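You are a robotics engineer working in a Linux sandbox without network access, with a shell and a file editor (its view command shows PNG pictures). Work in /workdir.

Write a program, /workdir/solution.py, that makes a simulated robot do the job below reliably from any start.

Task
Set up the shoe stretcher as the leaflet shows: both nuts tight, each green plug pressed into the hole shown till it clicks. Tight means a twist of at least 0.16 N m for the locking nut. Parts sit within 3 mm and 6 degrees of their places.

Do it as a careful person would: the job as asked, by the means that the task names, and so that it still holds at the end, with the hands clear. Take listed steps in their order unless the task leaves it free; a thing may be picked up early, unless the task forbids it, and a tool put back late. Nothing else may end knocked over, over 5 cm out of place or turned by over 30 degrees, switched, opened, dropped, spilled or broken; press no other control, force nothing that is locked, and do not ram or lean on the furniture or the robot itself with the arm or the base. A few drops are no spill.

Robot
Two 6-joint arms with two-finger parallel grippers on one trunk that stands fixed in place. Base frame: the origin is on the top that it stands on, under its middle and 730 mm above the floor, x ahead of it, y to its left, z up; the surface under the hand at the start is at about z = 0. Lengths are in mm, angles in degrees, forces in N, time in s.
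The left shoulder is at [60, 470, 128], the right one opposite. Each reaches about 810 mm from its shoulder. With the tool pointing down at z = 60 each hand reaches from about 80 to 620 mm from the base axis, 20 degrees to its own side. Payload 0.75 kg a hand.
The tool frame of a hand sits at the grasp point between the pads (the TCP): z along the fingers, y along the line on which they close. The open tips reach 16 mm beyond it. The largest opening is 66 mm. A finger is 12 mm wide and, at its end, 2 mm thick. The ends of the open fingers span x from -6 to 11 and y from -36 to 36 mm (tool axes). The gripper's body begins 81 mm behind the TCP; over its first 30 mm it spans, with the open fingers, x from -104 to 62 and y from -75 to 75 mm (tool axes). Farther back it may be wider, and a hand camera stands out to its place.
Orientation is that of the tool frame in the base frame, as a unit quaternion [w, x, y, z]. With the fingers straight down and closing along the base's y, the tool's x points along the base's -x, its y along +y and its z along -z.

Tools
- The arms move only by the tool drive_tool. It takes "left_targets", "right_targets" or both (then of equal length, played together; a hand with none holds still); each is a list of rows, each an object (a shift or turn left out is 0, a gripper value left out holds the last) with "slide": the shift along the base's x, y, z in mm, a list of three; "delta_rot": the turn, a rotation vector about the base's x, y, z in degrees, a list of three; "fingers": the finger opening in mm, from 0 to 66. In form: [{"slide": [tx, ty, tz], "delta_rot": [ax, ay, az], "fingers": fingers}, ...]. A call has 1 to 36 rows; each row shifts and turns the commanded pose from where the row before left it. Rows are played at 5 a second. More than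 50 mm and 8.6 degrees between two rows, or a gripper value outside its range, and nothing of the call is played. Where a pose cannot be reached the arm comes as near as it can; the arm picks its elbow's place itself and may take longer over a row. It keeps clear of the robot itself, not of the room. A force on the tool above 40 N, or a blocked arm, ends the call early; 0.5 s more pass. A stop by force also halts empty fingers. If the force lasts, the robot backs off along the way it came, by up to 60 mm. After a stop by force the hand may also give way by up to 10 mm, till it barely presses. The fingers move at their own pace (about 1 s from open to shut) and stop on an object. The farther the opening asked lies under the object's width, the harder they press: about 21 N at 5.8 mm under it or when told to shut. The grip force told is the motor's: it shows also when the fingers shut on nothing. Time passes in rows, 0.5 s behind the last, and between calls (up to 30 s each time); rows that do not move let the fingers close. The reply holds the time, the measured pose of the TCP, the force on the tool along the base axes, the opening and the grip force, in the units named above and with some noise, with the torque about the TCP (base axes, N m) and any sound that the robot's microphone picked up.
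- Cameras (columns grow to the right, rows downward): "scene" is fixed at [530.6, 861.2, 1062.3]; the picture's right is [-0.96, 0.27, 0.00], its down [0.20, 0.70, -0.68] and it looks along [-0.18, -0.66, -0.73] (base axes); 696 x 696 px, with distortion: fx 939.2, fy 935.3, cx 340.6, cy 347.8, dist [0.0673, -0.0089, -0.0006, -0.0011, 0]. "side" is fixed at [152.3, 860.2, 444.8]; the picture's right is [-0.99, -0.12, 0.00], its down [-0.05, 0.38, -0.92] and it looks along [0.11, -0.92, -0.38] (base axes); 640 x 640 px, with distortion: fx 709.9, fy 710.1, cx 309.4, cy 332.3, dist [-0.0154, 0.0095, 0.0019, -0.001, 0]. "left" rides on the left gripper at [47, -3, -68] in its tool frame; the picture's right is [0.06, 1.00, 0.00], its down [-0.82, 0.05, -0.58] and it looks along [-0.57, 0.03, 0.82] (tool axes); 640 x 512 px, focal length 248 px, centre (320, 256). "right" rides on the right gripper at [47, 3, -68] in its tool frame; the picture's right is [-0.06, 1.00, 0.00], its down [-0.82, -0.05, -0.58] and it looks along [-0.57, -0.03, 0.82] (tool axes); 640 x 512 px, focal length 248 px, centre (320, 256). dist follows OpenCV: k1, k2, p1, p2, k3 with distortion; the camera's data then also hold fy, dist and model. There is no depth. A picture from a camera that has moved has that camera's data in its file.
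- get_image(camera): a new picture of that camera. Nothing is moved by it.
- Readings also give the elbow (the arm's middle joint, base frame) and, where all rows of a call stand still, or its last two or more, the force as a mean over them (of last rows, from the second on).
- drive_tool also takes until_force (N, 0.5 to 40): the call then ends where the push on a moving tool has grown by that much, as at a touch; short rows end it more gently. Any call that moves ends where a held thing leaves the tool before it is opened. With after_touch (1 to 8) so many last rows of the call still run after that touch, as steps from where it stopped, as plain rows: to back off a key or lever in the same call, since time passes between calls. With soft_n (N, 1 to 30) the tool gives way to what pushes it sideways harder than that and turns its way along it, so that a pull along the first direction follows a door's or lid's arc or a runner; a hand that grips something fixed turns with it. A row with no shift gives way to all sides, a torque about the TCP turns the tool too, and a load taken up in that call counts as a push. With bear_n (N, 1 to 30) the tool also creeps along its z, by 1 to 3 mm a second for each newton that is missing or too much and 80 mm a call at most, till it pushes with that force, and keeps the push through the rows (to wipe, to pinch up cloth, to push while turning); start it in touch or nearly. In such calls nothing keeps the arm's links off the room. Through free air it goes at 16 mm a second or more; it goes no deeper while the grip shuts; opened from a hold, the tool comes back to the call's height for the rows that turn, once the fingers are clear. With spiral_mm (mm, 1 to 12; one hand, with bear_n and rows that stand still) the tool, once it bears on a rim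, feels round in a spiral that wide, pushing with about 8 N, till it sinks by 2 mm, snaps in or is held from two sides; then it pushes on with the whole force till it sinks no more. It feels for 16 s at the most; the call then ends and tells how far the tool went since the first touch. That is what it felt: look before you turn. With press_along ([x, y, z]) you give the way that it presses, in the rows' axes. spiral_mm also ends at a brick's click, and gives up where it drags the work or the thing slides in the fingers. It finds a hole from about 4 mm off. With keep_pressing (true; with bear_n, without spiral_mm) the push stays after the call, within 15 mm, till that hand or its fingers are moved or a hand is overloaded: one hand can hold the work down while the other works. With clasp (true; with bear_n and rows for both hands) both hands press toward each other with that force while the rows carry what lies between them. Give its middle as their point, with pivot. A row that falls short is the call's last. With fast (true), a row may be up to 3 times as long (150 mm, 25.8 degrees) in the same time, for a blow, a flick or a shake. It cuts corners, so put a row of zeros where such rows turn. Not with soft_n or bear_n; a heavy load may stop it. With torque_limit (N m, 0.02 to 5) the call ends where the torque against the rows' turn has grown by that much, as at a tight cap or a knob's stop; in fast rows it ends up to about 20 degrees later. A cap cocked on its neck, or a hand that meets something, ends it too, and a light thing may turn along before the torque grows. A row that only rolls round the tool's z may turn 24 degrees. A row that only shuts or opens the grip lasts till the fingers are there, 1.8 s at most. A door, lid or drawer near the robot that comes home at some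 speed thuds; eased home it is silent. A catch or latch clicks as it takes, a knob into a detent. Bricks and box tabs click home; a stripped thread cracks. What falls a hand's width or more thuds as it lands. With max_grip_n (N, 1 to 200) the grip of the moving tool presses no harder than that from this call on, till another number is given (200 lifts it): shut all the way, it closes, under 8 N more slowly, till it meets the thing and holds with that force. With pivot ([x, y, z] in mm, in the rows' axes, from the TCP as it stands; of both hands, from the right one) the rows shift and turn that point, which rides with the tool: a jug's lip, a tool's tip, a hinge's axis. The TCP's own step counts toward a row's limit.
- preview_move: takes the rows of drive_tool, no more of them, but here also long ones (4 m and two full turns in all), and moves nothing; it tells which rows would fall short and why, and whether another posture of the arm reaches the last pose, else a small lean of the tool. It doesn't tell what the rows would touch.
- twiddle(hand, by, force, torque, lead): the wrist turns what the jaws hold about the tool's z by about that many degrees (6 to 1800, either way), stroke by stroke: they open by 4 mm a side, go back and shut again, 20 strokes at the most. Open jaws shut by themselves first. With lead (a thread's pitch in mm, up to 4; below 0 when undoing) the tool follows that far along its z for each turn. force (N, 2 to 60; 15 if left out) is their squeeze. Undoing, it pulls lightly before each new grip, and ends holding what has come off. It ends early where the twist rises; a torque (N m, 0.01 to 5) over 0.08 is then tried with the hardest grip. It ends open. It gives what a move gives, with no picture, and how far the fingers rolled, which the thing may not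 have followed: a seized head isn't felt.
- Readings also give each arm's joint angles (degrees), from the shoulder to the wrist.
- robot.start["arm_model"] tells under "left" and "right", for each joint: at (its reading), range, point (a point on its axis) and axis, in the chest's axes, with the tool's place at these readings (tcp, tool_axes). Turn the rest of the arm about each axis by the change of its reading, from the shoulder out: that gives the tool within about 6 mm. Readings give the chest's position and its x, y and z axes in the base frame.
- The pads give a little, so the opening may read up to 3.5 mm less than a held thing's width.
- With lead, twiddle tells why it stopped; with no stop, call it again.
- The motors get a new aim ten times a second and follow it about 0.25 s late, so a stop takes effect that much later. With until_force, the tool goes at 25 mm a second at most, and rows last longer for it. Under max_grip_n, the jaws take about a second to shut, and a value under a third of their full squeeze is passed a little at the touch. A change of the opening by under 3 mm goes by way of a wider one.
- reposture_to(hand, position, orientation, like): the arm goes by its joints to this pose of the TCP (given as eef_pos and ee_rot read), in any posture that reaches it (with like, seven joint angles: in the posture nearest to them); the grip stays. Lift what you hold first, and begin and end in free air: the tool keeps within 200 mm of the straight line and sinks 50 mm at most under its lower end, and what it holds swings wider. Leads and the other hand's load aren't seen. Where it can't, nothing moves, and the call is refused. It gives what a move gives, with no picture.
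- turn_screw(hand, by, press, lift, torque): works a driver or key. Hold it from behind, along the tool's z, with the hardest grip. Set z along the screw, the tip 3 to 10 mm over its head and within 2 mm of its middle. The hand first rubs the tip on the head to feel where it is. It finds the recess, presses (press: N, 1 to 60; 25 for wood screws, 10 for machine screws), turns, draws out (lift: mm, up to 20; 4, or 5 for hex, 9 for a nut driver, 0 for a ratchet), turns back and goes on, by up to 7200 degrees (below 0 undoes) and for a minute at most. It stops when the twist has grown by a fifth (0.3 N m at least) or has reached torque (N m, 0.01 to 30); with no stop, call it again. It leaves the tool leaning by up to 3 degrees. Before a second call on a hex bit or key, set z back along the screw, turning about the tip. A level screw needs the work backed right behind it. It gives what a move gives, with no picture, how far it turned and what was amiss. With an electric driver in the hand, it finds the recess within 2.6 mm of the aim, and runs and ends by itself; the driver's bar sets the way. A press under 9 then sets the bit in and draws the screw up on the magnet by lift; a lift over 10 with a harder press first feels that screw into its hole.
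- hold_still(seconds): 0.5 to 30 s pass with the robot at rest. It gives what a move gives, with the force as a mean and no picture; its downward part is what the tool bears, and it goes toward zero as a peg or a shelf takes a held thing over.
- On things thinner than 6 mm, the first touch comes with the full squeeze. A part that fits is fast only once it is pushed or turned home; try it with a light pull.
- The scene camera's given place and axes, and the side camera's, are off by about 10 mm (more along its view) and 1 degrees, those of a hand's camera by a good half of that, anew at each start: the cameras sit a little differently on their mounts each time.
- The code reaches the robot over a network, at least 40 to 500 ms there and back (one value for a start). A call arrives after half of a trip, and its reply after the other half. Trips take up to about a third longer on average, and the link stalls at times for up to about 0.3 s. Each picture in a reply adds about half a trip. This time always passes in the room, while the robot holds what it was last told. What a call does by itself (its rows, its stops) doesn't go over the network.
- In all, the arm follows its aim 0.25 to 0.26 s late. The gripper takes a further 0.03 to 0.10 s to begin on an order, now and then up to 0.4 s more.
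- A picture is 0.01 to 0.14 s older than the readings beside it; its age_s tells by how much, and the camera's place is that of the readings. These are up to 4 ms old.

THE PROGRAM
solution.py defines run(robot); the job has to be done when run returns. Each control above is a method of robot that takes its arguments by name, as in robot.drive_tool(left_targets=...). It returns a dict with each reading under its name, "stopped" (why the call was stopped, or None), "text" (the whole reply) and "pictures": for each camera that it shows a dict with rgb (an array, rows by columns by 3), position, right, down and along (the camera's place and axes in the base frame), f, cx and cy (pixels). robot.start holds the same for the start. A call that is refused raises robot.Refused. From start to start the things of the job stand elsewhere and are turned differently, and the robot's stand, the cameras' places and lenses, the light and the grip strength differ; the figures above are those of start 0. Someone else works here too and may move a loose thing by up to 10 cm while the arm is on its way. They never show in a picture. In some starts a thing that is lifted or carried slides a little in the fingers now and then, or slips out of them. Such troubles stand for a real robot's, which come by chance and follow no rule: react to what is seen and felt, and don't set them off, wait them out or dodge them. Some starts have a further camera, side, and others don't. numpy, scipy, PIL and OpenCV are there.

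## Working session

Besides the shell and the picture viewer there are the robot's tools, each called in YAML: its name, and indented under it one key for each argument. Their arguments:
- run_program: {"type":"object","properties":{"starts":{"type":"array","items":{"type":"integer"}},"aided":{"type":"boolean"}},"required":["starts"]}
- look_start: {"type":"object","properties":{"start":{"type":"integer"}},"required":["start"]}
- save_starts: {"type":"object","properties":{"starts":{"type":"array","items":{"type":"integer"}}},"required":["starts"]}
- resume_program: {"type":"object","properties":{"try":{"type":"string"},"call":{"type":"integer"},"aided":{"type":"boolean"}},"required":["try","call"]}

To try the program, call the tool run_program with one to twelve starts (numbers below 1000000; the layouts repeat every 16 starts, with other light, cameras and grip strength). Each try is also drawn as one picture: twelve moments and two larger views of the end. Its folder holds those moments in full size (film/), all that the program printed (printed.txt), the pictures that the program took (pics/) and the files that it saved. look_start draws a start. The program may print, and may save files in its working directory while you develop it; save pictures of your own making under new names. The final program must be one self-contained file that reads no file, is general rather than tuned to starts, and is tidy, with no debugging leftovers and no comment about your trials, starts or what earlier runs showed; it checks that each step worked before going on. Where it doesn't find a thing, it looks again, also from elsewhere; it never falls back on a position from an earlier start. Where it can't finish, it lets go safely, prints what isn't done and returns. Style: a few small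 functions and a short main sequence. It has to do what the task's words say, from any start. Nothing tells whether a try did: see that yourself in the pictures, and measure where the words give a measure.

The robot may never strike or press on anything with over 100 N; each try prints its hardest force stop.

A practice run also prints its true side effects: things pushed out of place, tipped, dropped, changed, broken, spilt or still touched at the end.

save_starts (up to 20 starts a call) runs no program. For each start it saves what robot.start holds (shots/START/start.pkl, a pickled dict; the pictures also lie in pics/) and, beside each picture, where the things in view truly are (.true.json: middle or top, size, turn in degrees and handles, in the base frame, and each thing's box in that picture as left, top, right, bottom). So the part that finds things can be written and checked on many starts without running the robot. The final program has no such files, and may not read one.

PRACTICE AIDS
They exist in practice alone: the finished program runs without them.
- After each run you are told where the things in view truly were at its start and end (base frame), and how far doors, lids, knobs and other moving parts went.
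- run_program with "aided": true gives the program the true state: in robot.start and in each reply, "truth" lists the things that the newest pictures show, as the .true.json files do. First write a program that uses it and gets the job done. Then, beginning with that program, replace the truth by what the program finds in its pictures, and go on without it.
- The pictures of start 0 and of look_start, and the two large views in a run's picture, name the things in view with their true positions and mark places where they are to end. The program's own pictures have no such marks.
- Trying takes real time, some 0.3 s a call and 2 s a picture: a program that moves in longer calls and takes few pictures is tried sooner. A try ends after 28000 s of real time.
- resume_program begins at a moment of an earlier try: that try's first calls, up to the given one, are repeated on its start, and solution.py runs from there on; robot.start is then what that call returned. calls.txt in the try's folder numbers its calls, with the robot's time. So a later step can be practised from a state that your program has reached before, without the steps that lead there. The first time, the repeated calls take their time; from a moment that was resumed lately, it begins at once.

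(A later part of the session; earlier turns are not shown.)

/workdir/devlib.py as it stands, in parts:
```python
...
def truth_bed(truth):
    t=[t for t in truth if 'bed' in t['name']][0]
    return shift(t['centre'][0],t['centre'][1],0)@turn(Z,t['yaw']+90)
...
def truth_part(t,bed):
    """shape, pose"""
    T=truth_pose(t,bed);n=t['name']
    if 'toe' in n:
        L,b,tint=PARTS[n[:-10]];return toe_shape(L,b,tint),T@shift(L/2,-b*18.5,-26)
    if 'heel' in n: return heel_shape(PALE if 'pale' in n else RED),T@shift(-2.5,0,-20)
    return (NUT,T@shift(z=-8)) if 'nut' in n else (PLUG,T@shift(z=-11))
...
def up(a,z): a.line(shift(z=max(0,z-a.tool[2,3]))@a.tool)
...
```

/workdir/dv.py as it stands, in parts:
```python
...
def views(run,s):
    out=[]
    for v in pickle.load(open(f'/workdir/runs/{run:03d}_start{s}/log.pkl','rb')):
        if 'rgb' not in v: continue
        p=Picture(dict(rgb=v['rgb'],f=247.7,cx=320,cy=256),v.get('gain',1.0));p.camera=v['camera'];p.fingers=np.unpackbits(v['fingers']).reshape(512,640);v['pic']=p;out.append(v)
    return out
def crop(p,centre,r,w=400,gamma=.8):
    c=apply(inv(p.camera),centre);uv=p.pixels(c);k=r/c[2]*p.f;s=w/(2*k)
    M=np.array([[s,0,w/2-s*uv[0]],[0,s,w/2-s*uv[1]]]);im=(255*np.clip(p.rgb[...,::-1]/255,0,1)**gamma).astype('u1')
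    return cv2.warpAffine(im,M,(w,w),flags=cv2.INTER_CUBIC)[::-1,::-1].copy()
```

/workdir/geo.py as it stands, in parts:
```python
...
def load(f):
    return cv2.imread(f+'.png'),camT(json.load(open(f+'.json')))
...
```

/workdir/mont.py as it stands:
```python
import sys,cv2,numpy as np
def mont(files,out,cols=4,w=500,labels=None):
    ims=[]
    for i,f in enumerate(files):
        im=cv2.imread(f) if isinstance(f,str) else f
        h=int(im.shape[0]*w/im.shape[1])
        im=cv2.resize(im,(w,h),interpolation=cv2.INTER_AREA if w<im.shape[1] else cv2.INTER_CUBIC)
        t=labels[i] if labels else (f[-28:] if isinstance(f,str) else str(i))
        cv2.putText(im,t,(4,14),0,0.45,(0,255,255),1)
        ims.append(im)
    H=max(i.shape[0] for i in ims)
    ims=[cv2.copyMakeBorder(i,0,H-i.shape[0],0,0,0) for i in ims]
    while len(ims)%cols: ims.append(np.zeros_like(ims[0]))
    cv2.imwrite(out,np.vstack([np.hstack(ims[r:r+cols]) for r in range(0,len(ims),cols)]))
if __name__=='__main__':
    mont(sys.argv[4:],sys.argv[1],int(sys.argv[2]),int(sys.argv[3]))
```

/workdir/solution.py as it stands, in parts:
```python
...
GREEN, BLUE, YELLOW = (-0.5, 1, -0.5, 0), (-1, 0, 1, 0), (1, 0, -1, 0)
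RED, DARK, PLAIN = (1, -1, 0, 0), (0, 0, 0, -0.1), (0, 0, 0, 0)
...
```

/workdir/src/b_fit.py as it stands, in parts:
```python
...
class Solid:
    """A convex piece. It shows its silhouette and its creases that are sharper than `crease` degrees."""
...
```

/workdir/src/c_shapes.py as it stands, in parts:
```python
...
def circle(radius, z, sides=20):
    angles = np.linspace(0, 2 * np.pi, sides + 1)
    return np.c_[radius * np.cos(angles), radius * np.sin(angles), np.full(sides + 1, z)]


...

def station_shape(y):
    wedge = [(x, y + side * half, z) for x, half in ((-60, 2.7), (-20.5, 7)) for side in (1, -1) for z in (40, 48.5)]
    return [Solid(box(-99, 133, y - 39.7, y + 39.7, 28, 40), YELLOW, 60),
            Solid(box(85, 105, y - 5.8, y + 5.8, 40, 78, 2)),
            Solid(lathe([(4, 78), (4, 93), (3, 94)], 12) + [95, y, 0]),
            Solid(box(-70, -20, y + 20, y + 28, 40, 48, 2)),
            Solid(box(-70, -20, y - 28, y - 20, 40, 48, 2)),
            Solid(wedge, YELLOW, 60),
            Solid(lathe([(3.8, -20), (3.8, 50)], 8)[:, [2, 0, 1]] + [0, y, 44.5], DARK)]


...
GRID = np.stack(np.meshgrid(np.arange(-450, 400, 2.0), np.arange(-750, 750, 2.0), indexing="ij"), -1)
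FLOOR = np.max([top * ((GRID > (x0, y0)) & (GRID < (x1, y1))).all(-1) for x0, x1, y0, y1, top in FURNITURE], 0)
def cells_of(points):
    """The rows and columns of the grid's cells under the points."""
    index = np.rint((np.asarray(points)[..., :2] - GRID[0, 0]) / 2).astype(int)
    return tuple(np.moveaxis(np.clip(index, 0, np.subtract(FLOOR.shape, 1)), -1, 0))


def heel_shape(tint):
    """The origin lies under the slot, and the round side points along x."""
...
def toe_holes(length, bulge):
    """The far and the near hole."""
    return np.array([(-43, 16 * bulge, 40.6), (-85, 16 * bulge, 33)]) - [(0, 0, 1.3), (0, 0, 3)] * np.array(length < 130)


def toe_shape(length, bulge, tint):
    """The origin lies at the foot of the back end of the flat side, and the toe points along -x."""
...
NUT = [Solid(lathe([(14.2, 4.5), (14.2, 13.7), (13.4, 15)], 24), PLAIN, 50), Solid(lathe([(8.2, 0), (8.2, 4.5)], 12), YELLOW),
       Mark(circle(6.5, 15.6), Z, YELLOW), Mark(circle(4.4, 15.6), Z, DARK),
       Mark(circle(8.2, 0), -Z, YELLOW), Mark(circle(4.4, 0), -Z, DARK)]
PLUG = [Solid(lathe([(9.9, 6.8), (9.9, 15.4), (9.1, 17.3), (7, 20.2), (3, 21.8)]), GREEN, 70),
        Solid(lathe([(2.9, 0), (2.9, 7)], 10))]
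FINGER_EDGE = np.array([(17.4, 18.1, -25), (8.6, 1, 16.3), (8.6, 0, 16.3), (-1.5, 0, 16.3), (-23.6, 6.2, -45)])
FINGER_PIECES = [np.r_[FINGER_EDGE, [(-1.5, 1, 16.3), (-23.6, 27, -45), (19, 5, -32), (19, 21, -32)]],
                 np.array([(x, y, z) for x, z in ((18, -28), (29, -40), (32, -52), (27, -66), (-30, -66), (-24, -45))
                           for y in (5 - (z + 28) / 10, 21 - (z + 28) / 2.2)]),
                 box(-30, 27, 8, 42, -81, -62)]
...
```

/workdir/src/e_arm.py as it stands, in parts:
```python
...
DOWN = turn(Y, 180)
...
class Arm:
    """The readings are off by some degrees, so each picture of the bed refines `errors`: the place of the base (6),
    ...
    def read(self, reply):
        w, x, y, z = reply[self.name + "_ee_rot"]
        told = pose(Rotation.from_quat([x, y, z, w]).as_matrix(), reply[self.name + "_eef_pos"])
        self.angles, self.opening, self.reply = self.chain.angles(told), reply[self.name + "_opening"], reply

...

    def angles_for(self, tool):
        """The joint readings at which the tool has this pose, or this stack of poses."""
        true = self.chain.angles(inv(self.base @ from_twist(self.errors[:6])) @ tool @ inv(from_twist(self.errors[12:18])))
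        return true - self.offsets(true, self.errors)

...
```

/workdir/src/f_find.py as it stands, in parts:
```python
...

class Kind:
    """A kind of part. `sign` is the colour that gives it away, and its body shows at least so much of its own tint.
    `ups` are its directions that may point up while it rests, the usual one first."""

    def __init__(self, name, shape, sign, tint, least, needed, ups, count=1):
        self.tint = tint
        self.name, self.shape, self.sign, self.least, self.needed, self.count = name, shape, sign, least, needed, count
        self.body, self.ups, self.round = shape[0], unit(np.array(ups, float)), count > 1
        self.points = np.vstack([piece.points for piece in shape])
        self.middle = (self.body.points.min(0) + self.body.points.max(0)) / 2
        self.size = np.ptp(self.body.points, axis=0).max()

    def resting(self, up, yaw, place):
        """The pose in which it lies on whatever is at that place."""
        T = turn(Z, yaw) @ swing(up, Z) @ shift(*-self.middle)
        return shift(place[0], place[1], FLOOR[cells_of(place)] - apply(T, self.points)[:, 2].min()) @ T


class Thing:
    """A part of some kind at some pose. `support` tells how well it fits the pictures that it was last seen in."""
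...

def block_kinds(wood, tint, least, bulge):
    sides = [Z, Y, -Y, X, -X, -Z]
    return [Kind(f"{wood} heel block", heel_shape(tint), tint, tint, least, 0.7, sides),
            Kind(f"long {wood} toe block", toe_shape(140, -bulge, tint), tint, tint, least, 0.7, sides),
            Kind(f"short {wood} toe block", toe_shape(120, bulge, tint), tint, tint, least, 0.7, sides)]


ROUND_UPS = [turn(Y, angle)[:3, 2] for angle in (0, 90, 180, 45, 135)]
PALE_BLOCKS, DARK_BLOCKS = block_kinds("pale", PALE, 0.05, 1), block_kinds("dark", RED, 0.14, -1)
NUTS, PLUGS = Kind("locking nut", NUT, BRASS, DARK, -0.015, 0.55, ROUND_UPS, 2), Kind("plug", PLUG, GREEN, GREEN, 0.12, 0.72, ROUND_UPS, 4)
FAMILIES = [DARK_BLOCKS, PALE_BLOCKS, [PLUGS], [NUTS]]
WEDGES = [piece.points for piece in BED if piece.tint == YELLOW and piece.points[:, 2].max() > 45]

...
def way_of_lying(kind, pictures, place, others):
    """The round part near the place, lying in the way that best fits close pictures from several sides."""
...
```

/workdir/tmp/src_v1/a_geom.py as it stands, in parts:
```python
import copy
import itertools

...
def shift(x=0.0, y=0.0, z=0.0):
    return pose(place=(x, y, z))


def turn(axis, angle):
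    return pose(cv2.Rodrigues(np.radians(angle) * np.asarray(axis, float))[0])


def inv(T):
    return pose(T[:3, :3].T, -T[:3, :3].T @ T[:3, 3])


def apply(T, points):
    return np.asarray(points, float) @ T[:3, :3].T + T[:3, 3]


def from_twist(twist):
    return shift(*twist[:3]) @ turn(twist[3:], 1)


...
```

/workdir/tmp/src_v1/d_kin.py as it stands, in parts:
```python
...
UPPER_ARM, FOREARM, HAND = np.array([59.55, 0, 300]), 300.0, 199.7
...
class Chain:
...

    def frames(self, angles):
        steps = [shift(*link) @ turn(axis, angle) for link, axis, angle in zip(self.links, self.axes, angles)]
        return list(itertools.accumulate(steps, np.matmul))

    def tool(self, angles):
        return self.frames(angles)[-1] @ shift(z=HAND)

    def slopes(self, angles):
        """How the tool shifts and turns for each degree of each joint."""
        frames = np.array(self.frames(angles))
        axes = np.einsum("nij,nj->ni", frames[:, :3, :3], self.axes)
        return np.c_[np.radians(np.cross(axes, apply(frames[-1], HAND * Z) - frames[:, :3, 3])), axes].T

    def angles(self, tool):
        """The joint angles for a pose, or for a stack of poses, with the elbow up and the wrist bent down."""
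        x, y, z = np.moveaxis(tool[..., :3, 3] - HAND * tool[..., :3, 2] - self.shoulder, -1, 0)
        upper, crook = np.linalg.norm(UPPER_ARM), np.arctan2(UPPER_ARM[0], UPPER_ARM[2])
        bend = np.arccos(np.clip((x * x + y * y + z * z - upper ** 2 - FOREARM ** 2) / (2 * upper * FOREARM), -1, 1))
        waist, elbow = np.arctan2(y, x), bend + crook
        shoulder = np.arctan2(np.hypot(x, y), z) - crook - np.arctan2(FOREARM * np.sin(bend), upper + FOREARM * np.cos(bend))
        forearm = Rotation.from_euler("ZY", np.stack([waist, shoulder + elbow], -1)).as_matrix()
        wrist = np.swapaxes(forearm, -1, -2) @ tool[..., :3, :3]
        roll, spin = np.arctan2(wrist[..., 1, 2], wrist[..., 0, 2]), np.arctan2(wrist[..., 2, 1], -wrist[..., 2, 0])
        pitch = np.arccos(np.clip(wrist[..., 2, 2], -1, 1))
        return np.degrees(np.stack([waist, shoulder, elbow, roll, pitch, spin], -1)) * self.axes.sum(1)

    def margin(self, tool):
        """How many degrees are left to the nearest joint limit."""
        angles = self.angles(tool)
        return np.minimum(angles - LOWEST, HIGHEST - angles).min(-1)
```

```bash
cd /workdir
sed -i 's/-0.015, 0.55/-0.015, 0.5/' src/f_find.py && python3 - <<'E'
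def sub(f,a,b):
    s=open(f).read();assert a in s,(f,a);open(f,'w').write(s.replace(a,b,1))
sub('src/d_kin.py','''    def angles(self, tool):
        """The joint angles for a pose, or for a stack of poses, with the elbow up and the wrist bent down."""''','''    def angles(self, tool, least_bend=0):
        """The joint angles that come nearest to a pose, or to a stack of poses, with the elbow up."""''')
sub('src/d_kin.py','''        bend = np.arccos(np.clip((x * x + y * y + z * z - upper ** 2 - FOREARM ** 2) / (2 * upper * FOREARM), -1, 1))
''','''        stretch = (x * x + y * y + z * z - upper ** 2 - FOREARM ** 2) / (2 * upper * FOREARM)
        bend = np.arccos(np.clip(stretch, -1, np.cos(np.radians(least_bend))))
''')
s=open('src/d_kin.py').read()
i=s.index('    def slopes');j=s.index('    def angles');s=s[:i]+s[j:]
i=s.index('\n    def margin');s=s[:i]
s=s.replace('''    def frames(self, angles):
        steps = [shift(*link) @ turn(axis, angle) for link, axis, angle in zip(self.links, self.axes, angles)]
        return list(itertools.accumulate(steps, np.matmul))

    def tool(self, angles):
        return self.frames(angles)[-1] @ shift(z=HAND)
''','''    def tool(self, angles):
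        steps = [shift(*link) @ turn(axis, angle) for link, axis, angle in zip(self.links, self.axes, angles)]
        return functools.reduce(np.matmul, steps) @ shift(z=HAND)
''')
open('src/d_kin.py','w').write(s)
sub('src/a_geom.py','import itertools','import functools\nimport itertools')
sub('src/a_geom.py','''def apply(T, points):
    return np.asarray(points, float) @ T[:3, :3].T + T[:3, 3]
''','''def apply(T, points):
    """Points carried by a pose, or by each of a stack of poses."""
    return np.asarray(points, float) @ np.swapaxes(T[..., :3, :3], -1, -2) + (T[:, None, :3, 3] if T.ndim > 2 else T[:3, 3])
''')
sub('src/e_arm.py','''        true = self.chain.angles(inv(self.base @ from_twist(self.errors[:6])) @ tool @ inv(from_twist(self.errors[12:18])))
''','''        true = self.chain.angles(inv(self.base @ from_twist(self.errors[:6])) @ tool @ inv(from_twist(self.errors[12:18])), 12)
''')
E
cat > src/g_plan.py <<'E'


# ---------------------------------------------------------------- choosing arms, grasps and places to regrasp

def along_edges(solids, spacing):
    """Points about `spacing` apart on the edges of convex pieces."""
    points = np.vstack([np.linspace(*solid.ends.swapaxes(0, 1), 24).reshape(-1, 3) for solid in solids])
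    return points[np.unique(np.rint(points / spacing), axis=0, return_index=True)[1]]


def plate(x0, x1, half, z):
    return [(x, y, z) for x in np.linspace(x0, x1, 4) for y in np.linspace(-half, half, int(half / 8) + 2)]


FINGER = np.vstack([FINGER_EDGE, along_edges([Solid(FINGER_PIECES[0])], 6), *FINGER_PIECES[1:]])
HAND_BODY = np.vstack([plate(-30, 30, 75, -81), plate(-91, -54, 22, -85), plate(-111, -105, 22, -105), plate(30, 62, 10, -62),
                       circle(45, -170, 10), circle(45, -240, 10)])


def hand_points(opening):
    return np.vstack([(FINGER + [0, opening / 2, 0]) * [1, side, 1] for side in (1, -1)] + [HAND_BODY])


def disc(radius):
    return cv2.getStructuringElement(cv2.MORPH_ELLIPSE, (radius + 1, radius + 1))


class Terrain:
    """The heights of the furniture, the leaflet, the robot's own feet and the parts."""
    MARGINS = (0, 2, 4, 8, 14)

    def __init__(self, things, base):
        x, y = np.moveaxis(GRID, -1, 0)
        heights = np.maximum(FLOOR, np.minimum(1.4 * (x - 168), 280) * (x > 188) * (abs(y - 30) < 290)).astype(np.float32)
        for place, radius, top in (((0, 0, 0), 50, 900), ((60, 470, 0), 85, 170), ((60, -470, 0), 85, 170)):
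            heights[np.linalg.norm(GRID - apply(base, place)[:2], axis=-1) < radius] = top
        for thing in things:
            points = apply(thing.pose, thing.kind.skin)
            layers = np.zeros_like(heights)
            for level in np.linspace(points[:, 2].min(), points[:, 2].max() - 2, 12):
                cells = np.transpose(cells_of(points[points[:, 2] >= level])[::-1]).astype(np.int32)
                cv2.fillConvexPoly(layers, cv2.convexHull(cells), level + 2)
            heights = np.maximum(heights, layers)
        self.heights = [cv2.dilate(heights, disc(margin)) for margin in self.MARGINS]

    def room(self, points):
        """About how far each point is from everything, up to the widest margin."""
        cells = cells_of(points)
        return np.max([np.minimum(points[..., 2] - heights[cells], margin) for heights, margin in zip(self.heights, self.MARGINS)], 0)

    def level_spots(self, radius):
        """In each strip of the table, the middle of the widest level area, if it has at least this radius."""
        level = cv2.morphologyEx(self.heights[0], cv2.MORPH_GRADIENT, disc(2)) == 0
        free = 2 * cv2.distanceTransform(level.astype(np.uint8), cv2.DIST_L2, 3)
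        free = np.minimum(free, radius + 25) * (abs(GRID[..., 0] + 55) < 185) * (self.heights[0] < 20) - abs(GRID[..., 0]) / 100
        strips = [free * (abs(GRID[..., 1] - y) < 35) for y in range(-350, 351, 70)]
        return [GRID.reshape(-1, 2)[strip.argmax()] for strip in strips if strip.max() > radius]


def strain(arm, tools, opening, terrain, elbow, rise=0):
    """How awkward each of the tool's poses is, counting the way in along the fingers and a rise from it.

    The arm is steadier with its elbow bent by at least so much. What is out of reach or would touch is infinite."""
    shape, tools = tools.shape[:-2], tools.reshape(-1, 4, 4)
    costs = np.full(len(tools), np.inf)
    index = np.flatnonzero((tools[:, 2, 2] < -0.55) & (abs(tools[:, 2, 1]) < 0.4))
    for way in (shift(z=rise) @ tools, tools @ shift(z=-40), tools) if len(index) else ():
        angles = arm.angles_for(way[index])
        inside = (angles > [-150, -95, 28, -120, 22, -163]) & (angles < [150, 64, 165, 120, 120, 163])
        index, angles = index[inside.all(1)], angles[inside.all(1)]
        if not len(index):
            break
    if len(index):
        points = hand_points(opening)
        room = terrain.room(apply(tools[index], points)) + np.interp(points[:, 2], [-80, -30, 10], [-3, 1, 3])
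        lean, list_ = np.degrees(np.arccos(np.minimum(-tools[index, 2, 2], 1))), np.degrees(tools[index, 2, 1])
        shortfalls = [(elbow - angles[:, 2]) / 14, (40 - angles[:, 4]) / 12, lean / 28, abs(list_) / 8, abs(angles[:, 5]) / 300]
        costs[index] = (np.maximum(shortfalls, 0) ** 2).sum(0) + (np.maximum(10 - room, 0) ** 2).sum(1) / 150
        costs[index[room.min(1) < 3.5]] = np.inf
    return costs.reshape(shape)


def grasps_of(kind):
    """The tool's poses in the part's frame: a row for each way to hold it, with the turns that its symmetry allows."""
    ways = itertools.product([0], np.arange(-180, 180, 7.5)) if kind.round else itertools.product((0, 180), range(-40, 41, 5))
    holds = np.array([turn(Z, yaw) @ turn(Y, lean) @ DOWN @ shift(-3.5, 0, kind.overlap - 16.3) for yaw, lean in ways])
    turns = np.array([turn(Z, angle) for angle in (range(0, 360, 15) if kind.round else [0])])
    return shift(*kind.pinch) @ turns @ holds[:, None]


def plan(arms, thing, goal, target, others):
    """The next move that brings a part nearer to its goal: the arm, the grasp, the part's next pose, and
    whether that is the goal. The part is set down on the way where it must change hands or be turned over."""
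    kind, terrain, grasps = thing.kind, Terrain(others, arms[0].base), grasps_of(thing.kind)

    def costs_at(T, opening, elbow, rise=0):
        return np.array([strain(arm, T @ grasps, opening, terrain, elbow, rise) for arm in arms])

    lean = np.degrees(np.arctan2(grasps[:, 0, 2, 0], -grasps[:, 0, 2, 2]))
    unhandy = np.where(abs(lean) < (31 if kind.round else 41), ((lean - kind.lean) / 20) ** 2, np.inf)
    here = costs_at(thing.pose, kind.opening, 45)
    places, costs = [target], [costs_at(target, kind.width + 10, 62, goal.clear + 8) + unhandy[:, None]]
    if (here.min(2) + costs[0].min(2)).min() > REGRASP:
        ways = [(Z, 0)] + [(X, yaw) for yaw in range(0, 360, 45)] if kind.round else [(Z, yaw) for yaw in range(0, 360, 30)]
        places += [kind.resting(*way, spot) for spot in terrain.level_spots(kind.size / 2 + 12) for way in ways]
        costs += [costs_at(T, kind.opening, 50) for T in places[1:]]
    each = np.min(costs, 3)
    onward = np.r_[0, np.full(len(places) - 1, np.inf)]
    for _ in range(3):
        holding = (each + onward[:, None, None]).min(0)
        onward[1:] = (each[1:] + holding).min((1, 2)) + REGRASP
    totals = here.min(2) + each + onward[:, None, None]
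    if np.isfinite(totals.min()):
        place, arm, way = np.unravel_index(totals.argmin(), totals.shape)
        grasp = grasps[way, here[arm, way].argmin()]
        PLANNED[:] = [totals.min(), here[arm, way].min(), each[place, arm, way], lean[way]]  #D
        return arms[arm], grasp, places[place] @ grasps[way, costs[place][arm, way].argmin()] @ inv(grasp), place == 0
PLANNED = []  #D
REGRASP = 7
E
python3 - <<'E'
f='/workdir/src/f_find.py';s=open(f).read()
i=s.index('class Kind');j=s.index('    def resting')
s=s[:i]+'''class Kind:
    """A kind of part.

    `looks`: the colour that gives it away, its body's tint, how much of that it shows at least, and the least support
    at which it counts as seen. `grip`: the point to pinch, how far the fingertips pass it, the width there, how wide
    the fingers open around it, and the tool's lean that shows it best."""

    def __init__(self, name, shape, looks, grip, count=1):
        self.name, self.shape, self.body, self.count, self.round = name, shape, shape[0], count, count > 1
        self.sign, self.tint, self.least, self.needed = looks
        self.pinch, self.overlap, self.width, self.opening, self.lean = grip
        self.ups = [turn(Y, angle)[:3, 2] for angle in (0, 90, 180, 45, 135)] if self.round else [Z, Y, -Y, X, -X, -Z]
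        self.skin = along_edges([piece for piece in shape if piece.planes is not None], 4)
        self.points = np.vstack([piece.points for piece in shape])
        self.middle = (self.body.points.min(0) + self.body.points.max(0)) / 2
        self.size = np.ptp(self.body.points, axis=0).max()

'''+s[j:]
i=s.index('def block_kinds');j=s.index('FAMILIES =')
s=s[:i]+'''def block_kinds(wood, tint, least, bulge):
    """The heel block, the long toe block and the short one, which bulges to this side."""
    looks = tint, tint, least, 0.7
    return [Kind(f"{wood} heel block", heel_shape(tint), looks, ((0, 0, 18), 8, 52, 66, 0))] + [
        Kind(f"{size} {wood} toe block", toe_shape(length, side, tint), looks, ((-0.43 * length, 18.7 * side, 23), 6, 37.5, 56, 0))
        for size, length, side in (("long", 140, -bulge), ("short", 120, bulge))]


PALE_BLOCKS, DARK_BLOCKS = block_kinds("pale", PALE, 0.05, 1), block_kinds("dark", RED, 0.14, -1)
NUTS = Kind("locking nut", NUT, (BRASS, DARK, -0.015, 0.5), ((0, 0, 10), 5, 29, 44, 0), 2)
PLUGS = Kind("plug", PLUG, (GREEN, GREEN, 0.12, 0.72), ((0, 0, 12.5), 3.5, 20, 35, -15), 4)
'''+s[j:]
open(f,'w').write(s)
f='/workdir/src/g_plan.py';s=open(f).read()
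i=s.index('def along_edges');j=s.index('def plate');fn=s[i:j];open(f,'w').write(s[:i]+s[j:])
f='/workdir/src/c_shapes.py';s=open(f).read();open(f,'w').write(s.replace('def station_shape',fn+'def station_shape'))
E
cat > t30.py <<'E'
from dv import *
from lay import things as layout
exec(open('devlib.py').read())
class G: pass
KINDS={k.name:k for k in PALE_BLOCKS+DARK_BLOCKS};KINDS['bunion plug']=PLUGS;KINDS['locking nut']=NUTS
for s in map(int,sys.argv[1:] or range(16)):
    R=G();R.start=pickle.load(open(f'shots/{s}/start.pkl','rb'));L=layout(s);bed=truth_bed(L)
    arms=[Arm(R,'left',1),Arm(R,'right',-1)]
    for a in arms: a.base=inv(bed)
    things=[]
    for t in L:
        if t['name'] in KINDS:
            k=KINDS[t['name']];T=truth_part(t,bed)[1]
            if k.round and t['tilt']>5: T=k.resting(turn(Y,t['tilt'])[:3,2],np.random.RandomState(s+int(os.environ.get('R',0))).uniform(0,360),T[:3,3])
            things.append(Thing(k,T))
    goals=[]
    for sd,B in((1,PALE_BLOCKS),(-1,DARK_BLOCKS)): goals+=[(B[0],sd,shift(95,72*sd,40),54)]
    goals+=[(NUTS,sd,shift(95,72*sd,87),7) for sd in(1,-1)]
    toes=[(B[i],sd,shift(10,72*sd+9*b,40),8,Ln,b) for sd,B in((1,PALE_BLOCKS),(-1,DARK_BLOCKS)) for i,Ln,b in((1,140,-sd),(2,120,sd))]
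    goals+=[t[:4] for t in toes]+[(PLUGS,sd,T@shift(*toe_holes(Ln,b)[int(b>0)])@shift(z=-7),7) for _,sd,T,_,Ln,b in toes]
    placed=[];out=[];t0=time.process_time()
    for k,sd,T,cl in goals:
        g=G();g.clear=cl;th=max([t for t in things if t.kind is k],key=lambda t:sd*t.middle[1]);things.remove(th);o=''.join(w[0] for w in k.name.split())+(str(int(th.tilt)) if th.tilt>5 else '')+':'
        for n in range(4):
            m=plan(arms,th,g,T,things+placed)
            if not m: o+='NONE';break
            o+='%s%d(%.0f,%.0f)'%(m[0].name[0].upper(),PLANNED[3],*PLANNED[1:3]);th=Thing(k,m[2])
            if m[3]: o+='e%d'%m[0].angles_for(m[2]@m[1])[2];break
            o+='>t%d@%d,%d>'%(th.tilt,*th.middle[:2])
        placed.append(Thing(k,T));out.append(o)
    print(s,'%.0fs'%(time.process_time()-t0),' '.join(out))
E
python3 t30.py
```

```text
0 6s phb:L14(1,2)e48 dhb:R0(0,0)e66 ln:L-15(1,2)e50 ln90:R-82(4,0)>t90@0,-352>R44(3,3)>t0@0,-352>R0(0,0)e61 lptb:L0(0,0)e57 sptb:NONE ldtb:R0(0,0)e90 sdtb:NONE p:NONE p:L-22(1,4)e97 p:NONE p:NONE
1 5s phb:L14(1,2)e48 dhb:R0(0,0)e66 ln:L14(1,2)e52 ln:R0(0,0)e61 lptb:L0(0,0)e57 sptb:NONE ldtb:R0(0,0)e90 sdtb:NONE p:NONE p139:NONE p90:NONE p:NONE
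2 4s phb:L-5(0,0)e53 dhb:R-5(0,0)e57 ln:L-7(0,0)e54 ln:R-7(0,0)e58 lptb:L0(0,0)e74 sptb:NONE ldtb:R0(0,0)e77 sdtb:NONE p:NONE p:L-22(1,4)e109 p:NONE p:NONE
3 4s phb:L14(1,2)e48 dhb:R0(0,0)e66 ln:L14(1,2)e52 ln:R0(0,0)e60 lptb:L0(0,0)e57 sptb:NONE ldtb:R0(0,0)e90 sdtb:NONE p:NONE p:L-22(1,4)e98 p90:NONE p:NONE
4 5s phb:L34(3,6)e47 dhb:R0(0,0)e78 ln:R-15(1,1)e56 ln:R0(0,0)e73 lptb:L14(0,2)e46 sptb:NONE ldtb:R0(0,0)e101 sdtb:NONE p:NONE p:L-22(1,4)e84 p:NONE p:NONE
5 5s phb:L14(1,2)e48 dhb:R0(0,0)e66 ln:L14(1,2)e52 ln46:R37(4,2)>t0@-230,-106>R0(0,0)e61 lptb:L0(0,0)e57 sptb:NONE ldtb:R0(0,0)e90 sdtb:NONE p:NONE p:L-22(1,4)e97 p180:NONE p:NONE
6 4s phb:L-5(0,0)e53 dhb:R-10(0,0)e63 ln:L-7(0,0)e54 ln:R-7(0,0)e58 lptb:L0(0,0)e74 sptb:NONE ldtb:R0(0,0)e77 sdtb:NONE p:NONE p:L-22(1,4)e109 p:NONE p:NONE
7 4s phb:L14(1,2)e48 dhb:R0(0,0)e66 ln22:L14(3,2)e52 ln:R0(0,0)e61 lptb:L0(0,0)e57 sptb:NONE ldtb:R0(0,0)e90 sdtb:NONE p:NONE p:L-22(1,4)e97 p:NONE p:NONE
8 4s phb:L14(1,2)e48 dhb:R0(0,0)e66 ln:L14(1,2)e52 ln:R0(0,0)e61 lptb:L0(0,0)e57 sptb:NONE ldtb:R0(0,0)e90 sdtb:NONE p:NONE p:L-22(1,4)e97 p:NONE p:NONE
9 4s phb:L-5(0,0)e53 dhb:R-5(0,0)e57 ln:L-7(0,0)e54 ln:R-7(0,0)e58 lptb:L0(0,0)e74 sptb:NONE ldtb:R0(0,0)e77 sdtb:NONE p:NONE p:L-22(1,4)e109 p90:NONE p:NONE
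10 4s phb:L14(1,2)e48 dhb:R0(0,0)e66 ln:L14(1,2)e52 ln:R0(0,0)e61 lptb:L0(0,0)e57 sptb:NONE ldtb:R0(0,0)e90 sdtb:NONE p:NONE p:L-22(1,4)e97 p:NONE p:NONE
11 4s phb:L14(1,2)e48 dhb:R0(0,0)e66 ln:L14(1,2)e52 ln:R0(0,0)e61 lptb:L0(0,0)e57 sptb:NONE ldtb:R0(0,0)e90 sdtb:NONE p:NONE p:L-22(1,4)e97 p:NONE p45:NONE
12 7s phb:L14(1,2)e48 dhb:R0(0,0)e66 ln90:L-90(5,0)>t90@0,335>L44(3,3)>t0@0,336>L14(1,2)e52 ln:R0(0,0)e61 lptb:L0(0,0)e57 sptb:NONE ldtb:R0(0,0)e90 sdtb:NONE p:NONE p:L-22(1,4)e97 p:NONE p:NONE
13 5s phb:L34(3,6)e47 dhb:R0(0,0)e78 ln:L22(1,4)e44 ln:R0(0,0)e73 lptb:L14(0,2)e46 sptb:NONE ldtb:R0(0,0)e101 sdtb:NONE p:NONE p:L-22(1,4)e84 p:NONE p:NONE
14 5s phb:L14(1,2)e48 dhb:R0(0,0)e66 ln:L14(1,2)e52 ln:R0(0,0)e61 lptb:L0(0,0)e57 sptb:NONE ldtb:R0(0,0)e90 sdtb:NONE p:NONE p:L-22(1,4)e97 p180:NONE p:NONE
15 6s phb:L-5(0,0)e53 dhb:R-5(0,0)e57 ln:L-7(0,0)e54 ln:R-7(1,0)e58 lptb:L0(0,0)e74 sptb:NONE ldtb:R0(0,0)e77 sdtb:NONE p180:NONE p:L-22(1,4)e109 p:NONE p:NONE
```

```bash
cd /workdir && python3 - <<'E'
def sub(f,a,b):
    s=open(f).read();assert a in s,(f,a);open(f,'w').write(s.replace(a,b,1))
sub('src/g_plan.py',"costs_at(target, kind.width + 10, 62, goal.clear + 8)","costs_at(shift(z=6) @ target, kind.width + 7, 62, goal.clear)")
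sub('src/f_find.py',"18.7 * side, 23), 6,","18.5 * side, 26), 6,")
E
python3 t30.py
```

```text
0 3s phb:L14(1,2)e48 dhb:R0(0,0)e66 ln:L-15(1,2)e50 ln90:R-82(4,0)>t90@0,-352>R44(3,3)>t0@0,-352>R0(0,0)e61 lptb:L-5(0,0)e60 sptb:L0(0,1)e74 ldtb:R0(0,0)e90 sdtb:R0(0,1)e100 p:L-7(0,1)e57 p:L-7(0,1)e83 p:R-7(0,1)e95 p:R-7(0,1)e102
1 3s phb:L14(1,2)e48 dhb:R0(0,0)e66 ln:L14(1,2)e52 ln:R0(0,0)e61 lptb:L-5(0,0)e60 sptb:L0(0,1)e74 ldtb:R0(0,0)e90 sdtb:R0(0,1)e101 p:L-7(0,1)e57 p139:NONE p90:R44(3,3)>t0@0,-356>R-7(0,1)e95 p:R-7(0,1)e102
2 1s phb:L-5(0,1)e53 dhb:R-5(0,0)e57 ln:L7(0,1)e57 ln:R-7(0,0)e57 lptb:L0(0,0)e74 sptb:L0(0,1)e87 ldtb:R0(0,0)e77 sdtb:R0(0,1)e90 p:L-7(0,1)e72 p:L-7(0,1)e96 p:R-7(0,1)e82 p:R-7(0,1)e91
3 2s phb:L14(1,2)e48 dhb:R0(0,0)e66 ln:L14(1,2)e52 ln:R0(0,0)e60 lptb:L-5(0,0)e60 sptb:L0(0,1)e74 ldtb:R0(0,0)e89 sdtb:R0(0,1)e101 p:L-7(0,1)e57 p:L-7(0,1)e83 p90:R-52(2,4)>t0@-206,-34>R-7(0,1)e94 p:R-7(0,1)e102
4 1s phb:L29(2,6)e41 dhb:R0(0,0)e78 ln:R-15(1,1)e56 ln:R0(0,0)e73 lptb:L14(0,2)e46 sptb:L-5(0,1)e60 ldtb:R0(0,0)e101 sdtb:R0(0,1)e111 p:R-22(1,1)e98 p:L-7(0,1)e67 p:R-7(0,1)e106 p:R-7(0,1)e111
5 4s phb:L14(1,2)e48 dhb:R0(0,0)e66 ln:L14(1,2)e52 ln46:R37(4,2)>t0@-230,-106>R0(0,0)e61 lptb:L-5(0,0)e60 sptb:L0(0,1)e74 ldtb:R0(0,0)e90 sdtb:R0(0,1)e100 p:L-15(1,1)e62 p:L-7(0,1)e83 p180:R135(3,3)>t90@0,-356>R-45(3,3)>t0@-206,-34>R-7(0,1)e95 p:R-7(0,1)e102
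6 1s phb:L-5(0,1)e53 dhb:R-10(0,0)e63 ln:L7(0,1)e57 ln:R-7(0,0)e57 lptb:L0(0,0)e74 sptb:L0(0,1)e87 ldtb:R0(0,0)e77 sdtb:R0(0,1)e91 p:L-7(0,1)e72 p:L-7(0,1)e96 p:R-7(0,1)e82 p:R-7(2,1)e91
7 1s phb:L14(1,2)e48 dhb:R0(0,0)e66 ln22:L14(3,2)e52 ln:R0(0,0)e61 lptb:L-5(0,0)e60 sptb:L-5(0,1)e77 ldtb:R0(0,0)e90 sdtb:R0(0,1)e100 p:L-7(0,1)e57 p:L-7(0,1)e83 p:R-7(0,1)e95 p:R-7(0,1)e102
8 1s phb:L14(1,2)e48 dhb:R0(0,0)e66 ln:L14(1,2)e52 ln:R0(0,0)e61 lptb:L-5(0,0)e60 sptb:L0(0,1)e75 ldtb:R0(0,0)e90 sdtb:R0(0,1)e100 p:L-7(0,1)e57 p:L-7(0,1)e83 p:R-7(0,1)e95 p:R-7(0,1)e102
9 3s phb:L-5(0,1)e53 dhb:R-5(0,0)e57 ln:L7(0,1)e57 ln:R-7(0,0)e57 lptb:L0(0,0)e75 sptb:L0(0,1)e87 ldtb:R0(0,0)e77 sdtb:R0(0,1)e90 p:L-7(0,1)e72 p:L-7(0,1)e96 p90:R89(0,0)>t90@0,-314>R-45(3,3)>t0@0,-244>R-7(0,1)e82 p:R-7(0,1)e91
10 1s phb:L14(1,2)e48 dhb:R0(0,0)e66 ln:L14(1,2)e52 ln:R0(0,0)e61 lptb:L-5(0,0)e60 sptb:L0(0,1)e74 ldtb:R0(0,0)e90 sdtb:R0(0,1)e100 p:L-7(0,1)e57 p:L-7(0,1)e83 p:R-7(0,1)e95 p:R-7(0,1)e102
11 2s phb:L14(1,2)e48 dhb:R0(0,0)e66 ln:L14(1,2)e52 ln:R0(0,0)e61 lptb:L-5(0,0)e60 sptb:L0(0,1)e75 ldtb:R0(0,0)e90 sdtb:R0(0,1)e100 p:L-7(0,1)e57 p:L-7(0,1)e83 p:R-7(0,1)e95 p45:R29(1,7)e72
12 3s phb:L14(1,2)e48 dhb:R0(0,0)e66 ln90:L-90(5,0)>t90@0,335>L44(3,3)>t0@0,336>L14(1,2)e52 ln:R0(0,0)e61 lptb:L-5(0,0)e60 sptb:L0(0,1)e74 ldtb:R0(0,0)e90 sdtb:R0(0,1)e100 p:L-7(0,1)e57 p:L-7(0,1)e83 p:R-7(0,1)e95 p:R-7(0,1)e102
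13 2s phb:L29(2,6)e41 dhb:R0(0,0)e78 ln:L22(1,4)e44 ln:R0(0,0)e73 lptb:L14(0,2)e46 sptb:L-5(0,1)e60 ldtb:R0(0,0)e101 sdtb:R0(0,1)e109 p:R-15(0,1)e90 p:L-7(0,1)e67 p:R-7(1,1)e106 p:R-7(0,1)e111
14 3s phb:L14(1,2)e48 dhb:R0(0,0)e66 ln:L14(1,2)e52 ln:R0(0,0)e61 lptb:R0(0,0)e66 sptb:L0(0,1)e74 ldtb:R0(0,0)e90 sdtb:R0(0,1)e100 p:L-7(0,1)e57 p:L-7(0,1)e83 p180:R-135(3,3)>t90@0,-356>R-45(3,3)>t0@-206,-34>R-7(0,1)e95 p:R-7(0,1)e102
15 3s phb:L-5(0,1)e53 dhb:R-5(0,0)e57 ln:L7(0,1)e57 ln:R-7(1,0)e57 lptb:L0(0,0)e74 sptb:L0(0,1)e87 ldtb:R0(0,0)e77 sdtb:R0(0,1)e91 p180:L135(3,3)>t90@0,316>L-45(3,3)>t0@0,186>L-7(0,1)e72 p:L-7(0,1)e96 p:R-7(0,1)e82 p:R-7(1,1)e91
```

```bash
cd /workdir && cat > t31.py <<'E'
from dv import *
ims=[]
bed=pickle.load(open(f'runs/015_start17/log.pkl','rb'))[-1]['bed'];V=[v for v in views(15,17) if v['tag']=='close']
for v in V[3:6]:
    print(v['centre'],[(t['centre'],t['tilt']) for t in v['truth'] if 'plug' in t['name']])
    ims.append(crop(v['pic'],v['centre'],70,400))
mont(ims,'tmp/m.png',3,400)
E
python3 t31.py
```

```text
[174. 202.  12.] [([496.0, 262.0, 23.0], 0), ([529.0, 146.0, 11.0], 168), ([272.0, -235.0, 23.0], 0), ([130.0, -284.0, 10.0], 90)]
[174. 202.  12.] [([496.0, 262.0, 23.0], 0), ([529.0, 146.0, 11.0], 168), ([272.0, -235.0, 23.0], 0), ([130.0, -284.0, 10.0], 90)]
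[174. 202.  12.] [([496.0, 262.0, 23.0], 0), ([529.0, 146.0, 11.0], 168), ([272.0, -235.0, 23.0], 0), ([130.0, -284.0, 10.0], 90)]
```

View /workdir/tmp/m.png

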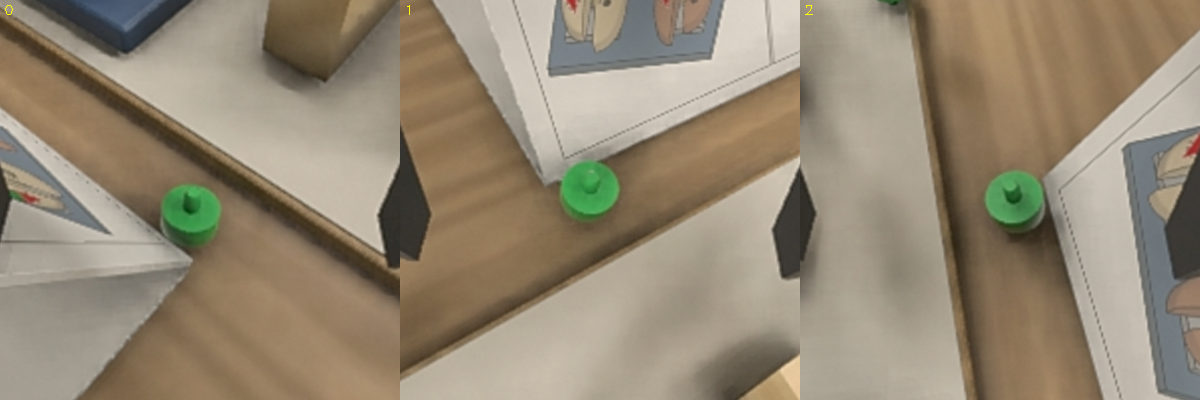

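```bash
cd /workdir && sed -i "s/            if k.round and t\['tilt'\]>5:/            if t['tilt']==139: t['tilt']=168;T[0,3]=179\n&/" t30.py && for r in 1 2 3 4; do R=$r python3 t30.py 1 | grep -o "p16[^ ]* p[^ ]*"; done; for r in 1 2 3 4; do R=$r python3 t30.py 0 12 5 9 11 3| grep -o "[a-z]*[0-9][0-9]*:[^ ]*" | tr '\n' ' '; echo; done; grep -n "NUT\|nut\|tw\b\|twiddle" runs/011_start2/log.txt | cut -c1-250 | head -40
```

```text
p168:NONE p90:R-52(3,4)>t0@-206,-34>R-7(0,1)e95
p168:NONE p90:R44(3,3)>t0@0,-356>R-7(0,1)e95
p168:L127(4,2)>t90@0,316>L-45(3,3)>t0@0,186>L-7(0,1)e83 p90:R-45(3,3)>t0@-206,-34>R-7(0,1)e95
p168:NONE p90:R89(0,0)>t90@0,-314>R-45(3,3)>t0@-206,-34>R-7(0,1)e95
ln90:R-90(5,0)>t90@0,-352>R44(3,3)>t0@0,-352>R0(0,0)e61 ln90:L89(5,0)>t90@-42,314>L44(3,3)>t0@0,336>L14(1,2)e52 ln46:NONE p180:R135(3,3)>t90@0,-356>R-45(3,3)>t0@-206,-34>R-7(0,1)e95 p90:R-52(2,4)>t0@0,-244>R-7(0,1)e82 p45:R29(1,7)e72 p90:R89(0,0)>t90@0,-314>R-45(3,3)>t0@-206,-34>R-7(0,1)e94 
ln90:R-90(5,0)>t90@0,-352>R44(3,3)>t0@0,-352>R0(0,0)e61 ln90:L44(4,3)>t0@0,336>L14(1,2)e52 ln46:R37(4,2)>t0@-230,-106>R0(0,0)e61 p180:R135(3,3)>t90@0,-356>R-45(3,3)>t0@-206,-34>R-7(0,1)e95 p90:R-45(3,3)>t0@0,-244>R-7(0,1)e82 p45:R-15(1,1)e107 p90:R-45(3,3)>t0@-206,-34>R-7(0,1)e94 
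ln90:R-82(4,0)>t90@0,-352>R44(3,3)>t0@0,-352>R0(0,0)e61 ln90:L44(8,3)>t0@0,336>L14(1,2)e52 ln46:R-30(9,3)e97 p180:R135(3,3)>t90@0,-356>R-45(3,3)>t0@-206,-34>R-7(0,1)e95 p90:R-45(3,3)>t0@0,-244>R-7(0,1)e82 p45:R-15(1,1)e107 p90:R89(0,0)>t90@0,-314>R-45(3,3)>t0@-206,-34>R-7(0,1)e94 
ln90:R67(3,1)>t90@-210,176>L-45(3,4)>t0@-230,-106>R0(0,0)e61 ln90:L-45(8,4)>t0@-216,176>L14(1,2)e52 ln46:R29(1,3)e74 p180:R135(3,3)>t90@0,-356>R-45(3,3)>t0@-206,-34>R-7(0,1)e95 p90:R-52(2,4)>t0@0,-244>R-7(0,1)e82 p45:R-15(1,1)e107 p90:R-45(3,3)>t0@-206,-34>R-7(0,1)e94 
32:left locking nut pre sup 0.88 n 291 [ 0.2 -0.7 -1.   0.3 -0.1  0. ] t 100.5
36:left locking nut held sup 0.64 n 253 [ 0.   0.1 -0.1  0.  -0.   0. ] t 107.4
48:   [96 twiddle t159] the arm has no room for the strokes :: fingers rolled: 234.0 | strokes: 5 | stopped: the arm has no room for the strokes
49:  tw [  0.22   1.88  -8.35   1.03  -2.   137.66] open 29.1 grip 14.5 F [ 8.6 -8.1  4.4] fingers rolled: 234.0
50:     nut [ 0.  0. -7.] yaw -136.0 tilt 0
51:   [98 twiddle t189] the force on the tool changed by as much as was asked; the commanded pose is now the measured one :: stopped: the force on the tool changed by as much as was asked; the commanded pose is now the measured one | fingers rolled: 
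52:  tw [  0.64   0.38  25.93   1.73  -2.54 137.81] open 65.9 grip 0.0 F [-4.2  3.7 -4.3] stopped: the force on 
53:     nut [ 0.  0. -7.] yaw -136.0 tilt 0
54:   [100 twiddle t194] the jaws are shut, and hold nothing :: fingers rolled: 0.0 | strokes: 0 | stopped: the jaws are shut, and hold nothing
55:  tw [ -0.15   1.34  22.2    1.61  -2.36 138.19] open 0.1 grip 0.0 F [ 4.  -7.5 -0.3] fingers rolled: 0.0 | s
56:     nut [ 0.  0. -7.] yaw -136.0 tilt 0
57:   [102 twiddle t196] the jaws are shut, and hold nothing :: fingers rolled: 0.0 | strokes: 0 | stopped: the jaws are shut, and hold nothing
58:  tw [ -0.03   1.51  28.99   1.16  -2.23 138.14] open 0.1 grip 0.0 F [ 0.9 -1.3 -0.5] fingers rolled: 0.0 | s
59:     nut [ 0.  0. -7.] yaw -136.0 tilt 0
60:left nut after sup 0.82 n 358 [ 0.3 -0.4  1.1 -0.2 -0.3  0. ] t 197.4
165:right locking nut pre sup 0.67 n 311 [ 0.5 -0.3 -1.1 -0.  -0.2 -0.1] t 417.7
169:right locking nut held sup 0.69 n 190 [ 0.2  0.2 -0.2  0.1 -0.1 -0.1] t 424.4
181:   [318 twiddle t483] the arm has no room for the strokes :: fingers rolled: 178.0 | strokes: 6 | stopped: the arm has no room for the strokes
182:  tw [  -2.02   -1.47    4.9    -3.      0.69 -130.88] open 29.1 grip 14.9 F [3.1 2.  0.7] fingers rolled: 178.0 | 
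183:     nut [ 0.  0. -7.] yaw 146.0 tilt 0
184:   [320 twiddle t522] the force on the tool changed by as much as was asked; the commanded pose is now the measured one :: stopped: the force on the tool changed by as much as was asked; the commanded pose is now the measured one | fingers rolled
185:  tw [  -1.     -3.15   47.28   -2.42    0.69 -131.8 ] open 65.9 grip 0.0 F [-5.  -4.4 -3.2] stopped: the force on 
186:     nut [ 0.  0. -7.] yaw 145.0 tilt 0
187:   [322 twiddle t527] the jaws are shut, and hold nothing :: fingers rolled: 0.0 | strokes: 0 | stopped: the jaws are shut, and hold nothing
188:  tw [  -1.15   -2.99   49.15   -2.14    0.85 -131.8 ] open 0.0 grip 3.0 F [2.3 2.9 1.9] fingers rolled: 0.0 | stro
189:     nut [ 0.  0. -7.] yaw 145.0 tilt 0
190:   [324 twiddle t529] the jaws are shut, and hold nothing :: fingers rolled: 0.0 | strokes: 0 | stopped: the jaws are shut, and hold nothing
191:  tw [  -1.15   -2.99   49.05   -2.14    0.85 -131.8 ] open 0.0 grip 2.1 F [2.3 1.6 1.1] fingers rolled: 0.0 | stro
192:     nut [ 0.  0. -7.] yaw 145.0 tilt 0
193:right nut after sup 0.67 n 474 [-0.4 -0.2 -1.  -0.1 -0.4 -0. ] t 530.3
```

```bash
cd /workdir && sed -i 's/ways = \[(Z, 0)\] + /ways = [(Z, 0), (-Z, 0)] + /' src/g_plan.py && for r in 1 2 3 4; do R=$r python3 t30.py 1 | grep -o "p16[^ ]*"; done;  grep -n "NUT\|nut\|tw\b\|twiddle" runs/011_start10/log.txt | cut -c1-200 | head -12; ls runs/011_start10; cat runs/011_start10/printed.txt | tail -5 | cut -c1-600
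```

```text
p168:L-172(4,0)>t180@0,316>L-135(3,3)>t90@0,246>L-45(3,3)>t0@0,186>L-7(0,1)e83
p168:L-172(3,0)>t180@0,316>L-135(3,3)>t90@0,246>L-45(3,3)>t0@0,186>L-7(0,1)e83
p168:L127(4,2)>t90@0,316>L-45(3,3)>t0@0,186>L-7(0,1)e83
p168:L-157(6,1)>t180@0,316>L-135(3,3)>t90@0,246>L-45(3,3)>t0@0,186>L-7(0,1)e83
32:left locking nut pre sup 1.00 n 179 [-0.5 -0.   0.2 -0.  -0.1 -0.1] t 112.0
36:left locking nut held sup 0.92 n 153 [ 0.1  0.2 -0.1  0.  -0.1 -0. ] t 120.2
48:   [86 twiddle t136] the wrist has no room to roll :: fingers rolled: 0.0 | strokes: 0 | stopped: the wrist has no room to roll
49:  tw [ 4.96 -4.41  0.23 -5.88 -3.88  0.35] open 29.3 grip 16.1 F [-3.2  3.2  3.4] fingers rolled: 0.0 |
50:     nut [ 5. -3.  0.] yaw -1.0 tilt 6
51:   [88 twiddle t174] the grip shut on nothing :: fingers rolled: 105.0 | strokes: 4 | stopped: the grip shut on nothing
52:  tw [  -5.27   -0.16  -32.99    1.44   -3.09 -179.04] open 11.7 grip 33.2 F [ 11.5 -11.7   7.2] fingers rolled: 10
53:     nut [-20. -84. -66.] yaw 144.0 tilt 0
55:left nut after sup 0.87 n 437 [ 1.  -2.4 -0.4  0.  -0.1  0.1] t 175.6
160:right locking nut pre sup 0.77 n 219 [-0.2 -0.2  0.2  0.   0.1  0. ] t 418.9
164:right locking nut held sup 0.64 n 184 [ 0.4  0.1 -0.6 -0.1  0.  -0. ] t 426.3
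176:   [301 twiddle t471] the arm has no room for the strokes :: fingers rolled: 113.0 | strokes: 5 | stopped: the arm has no room for the strokes
calls.txt
film
film.png
log.pkl
log.txt
pics
printed.txt
solution.py
```

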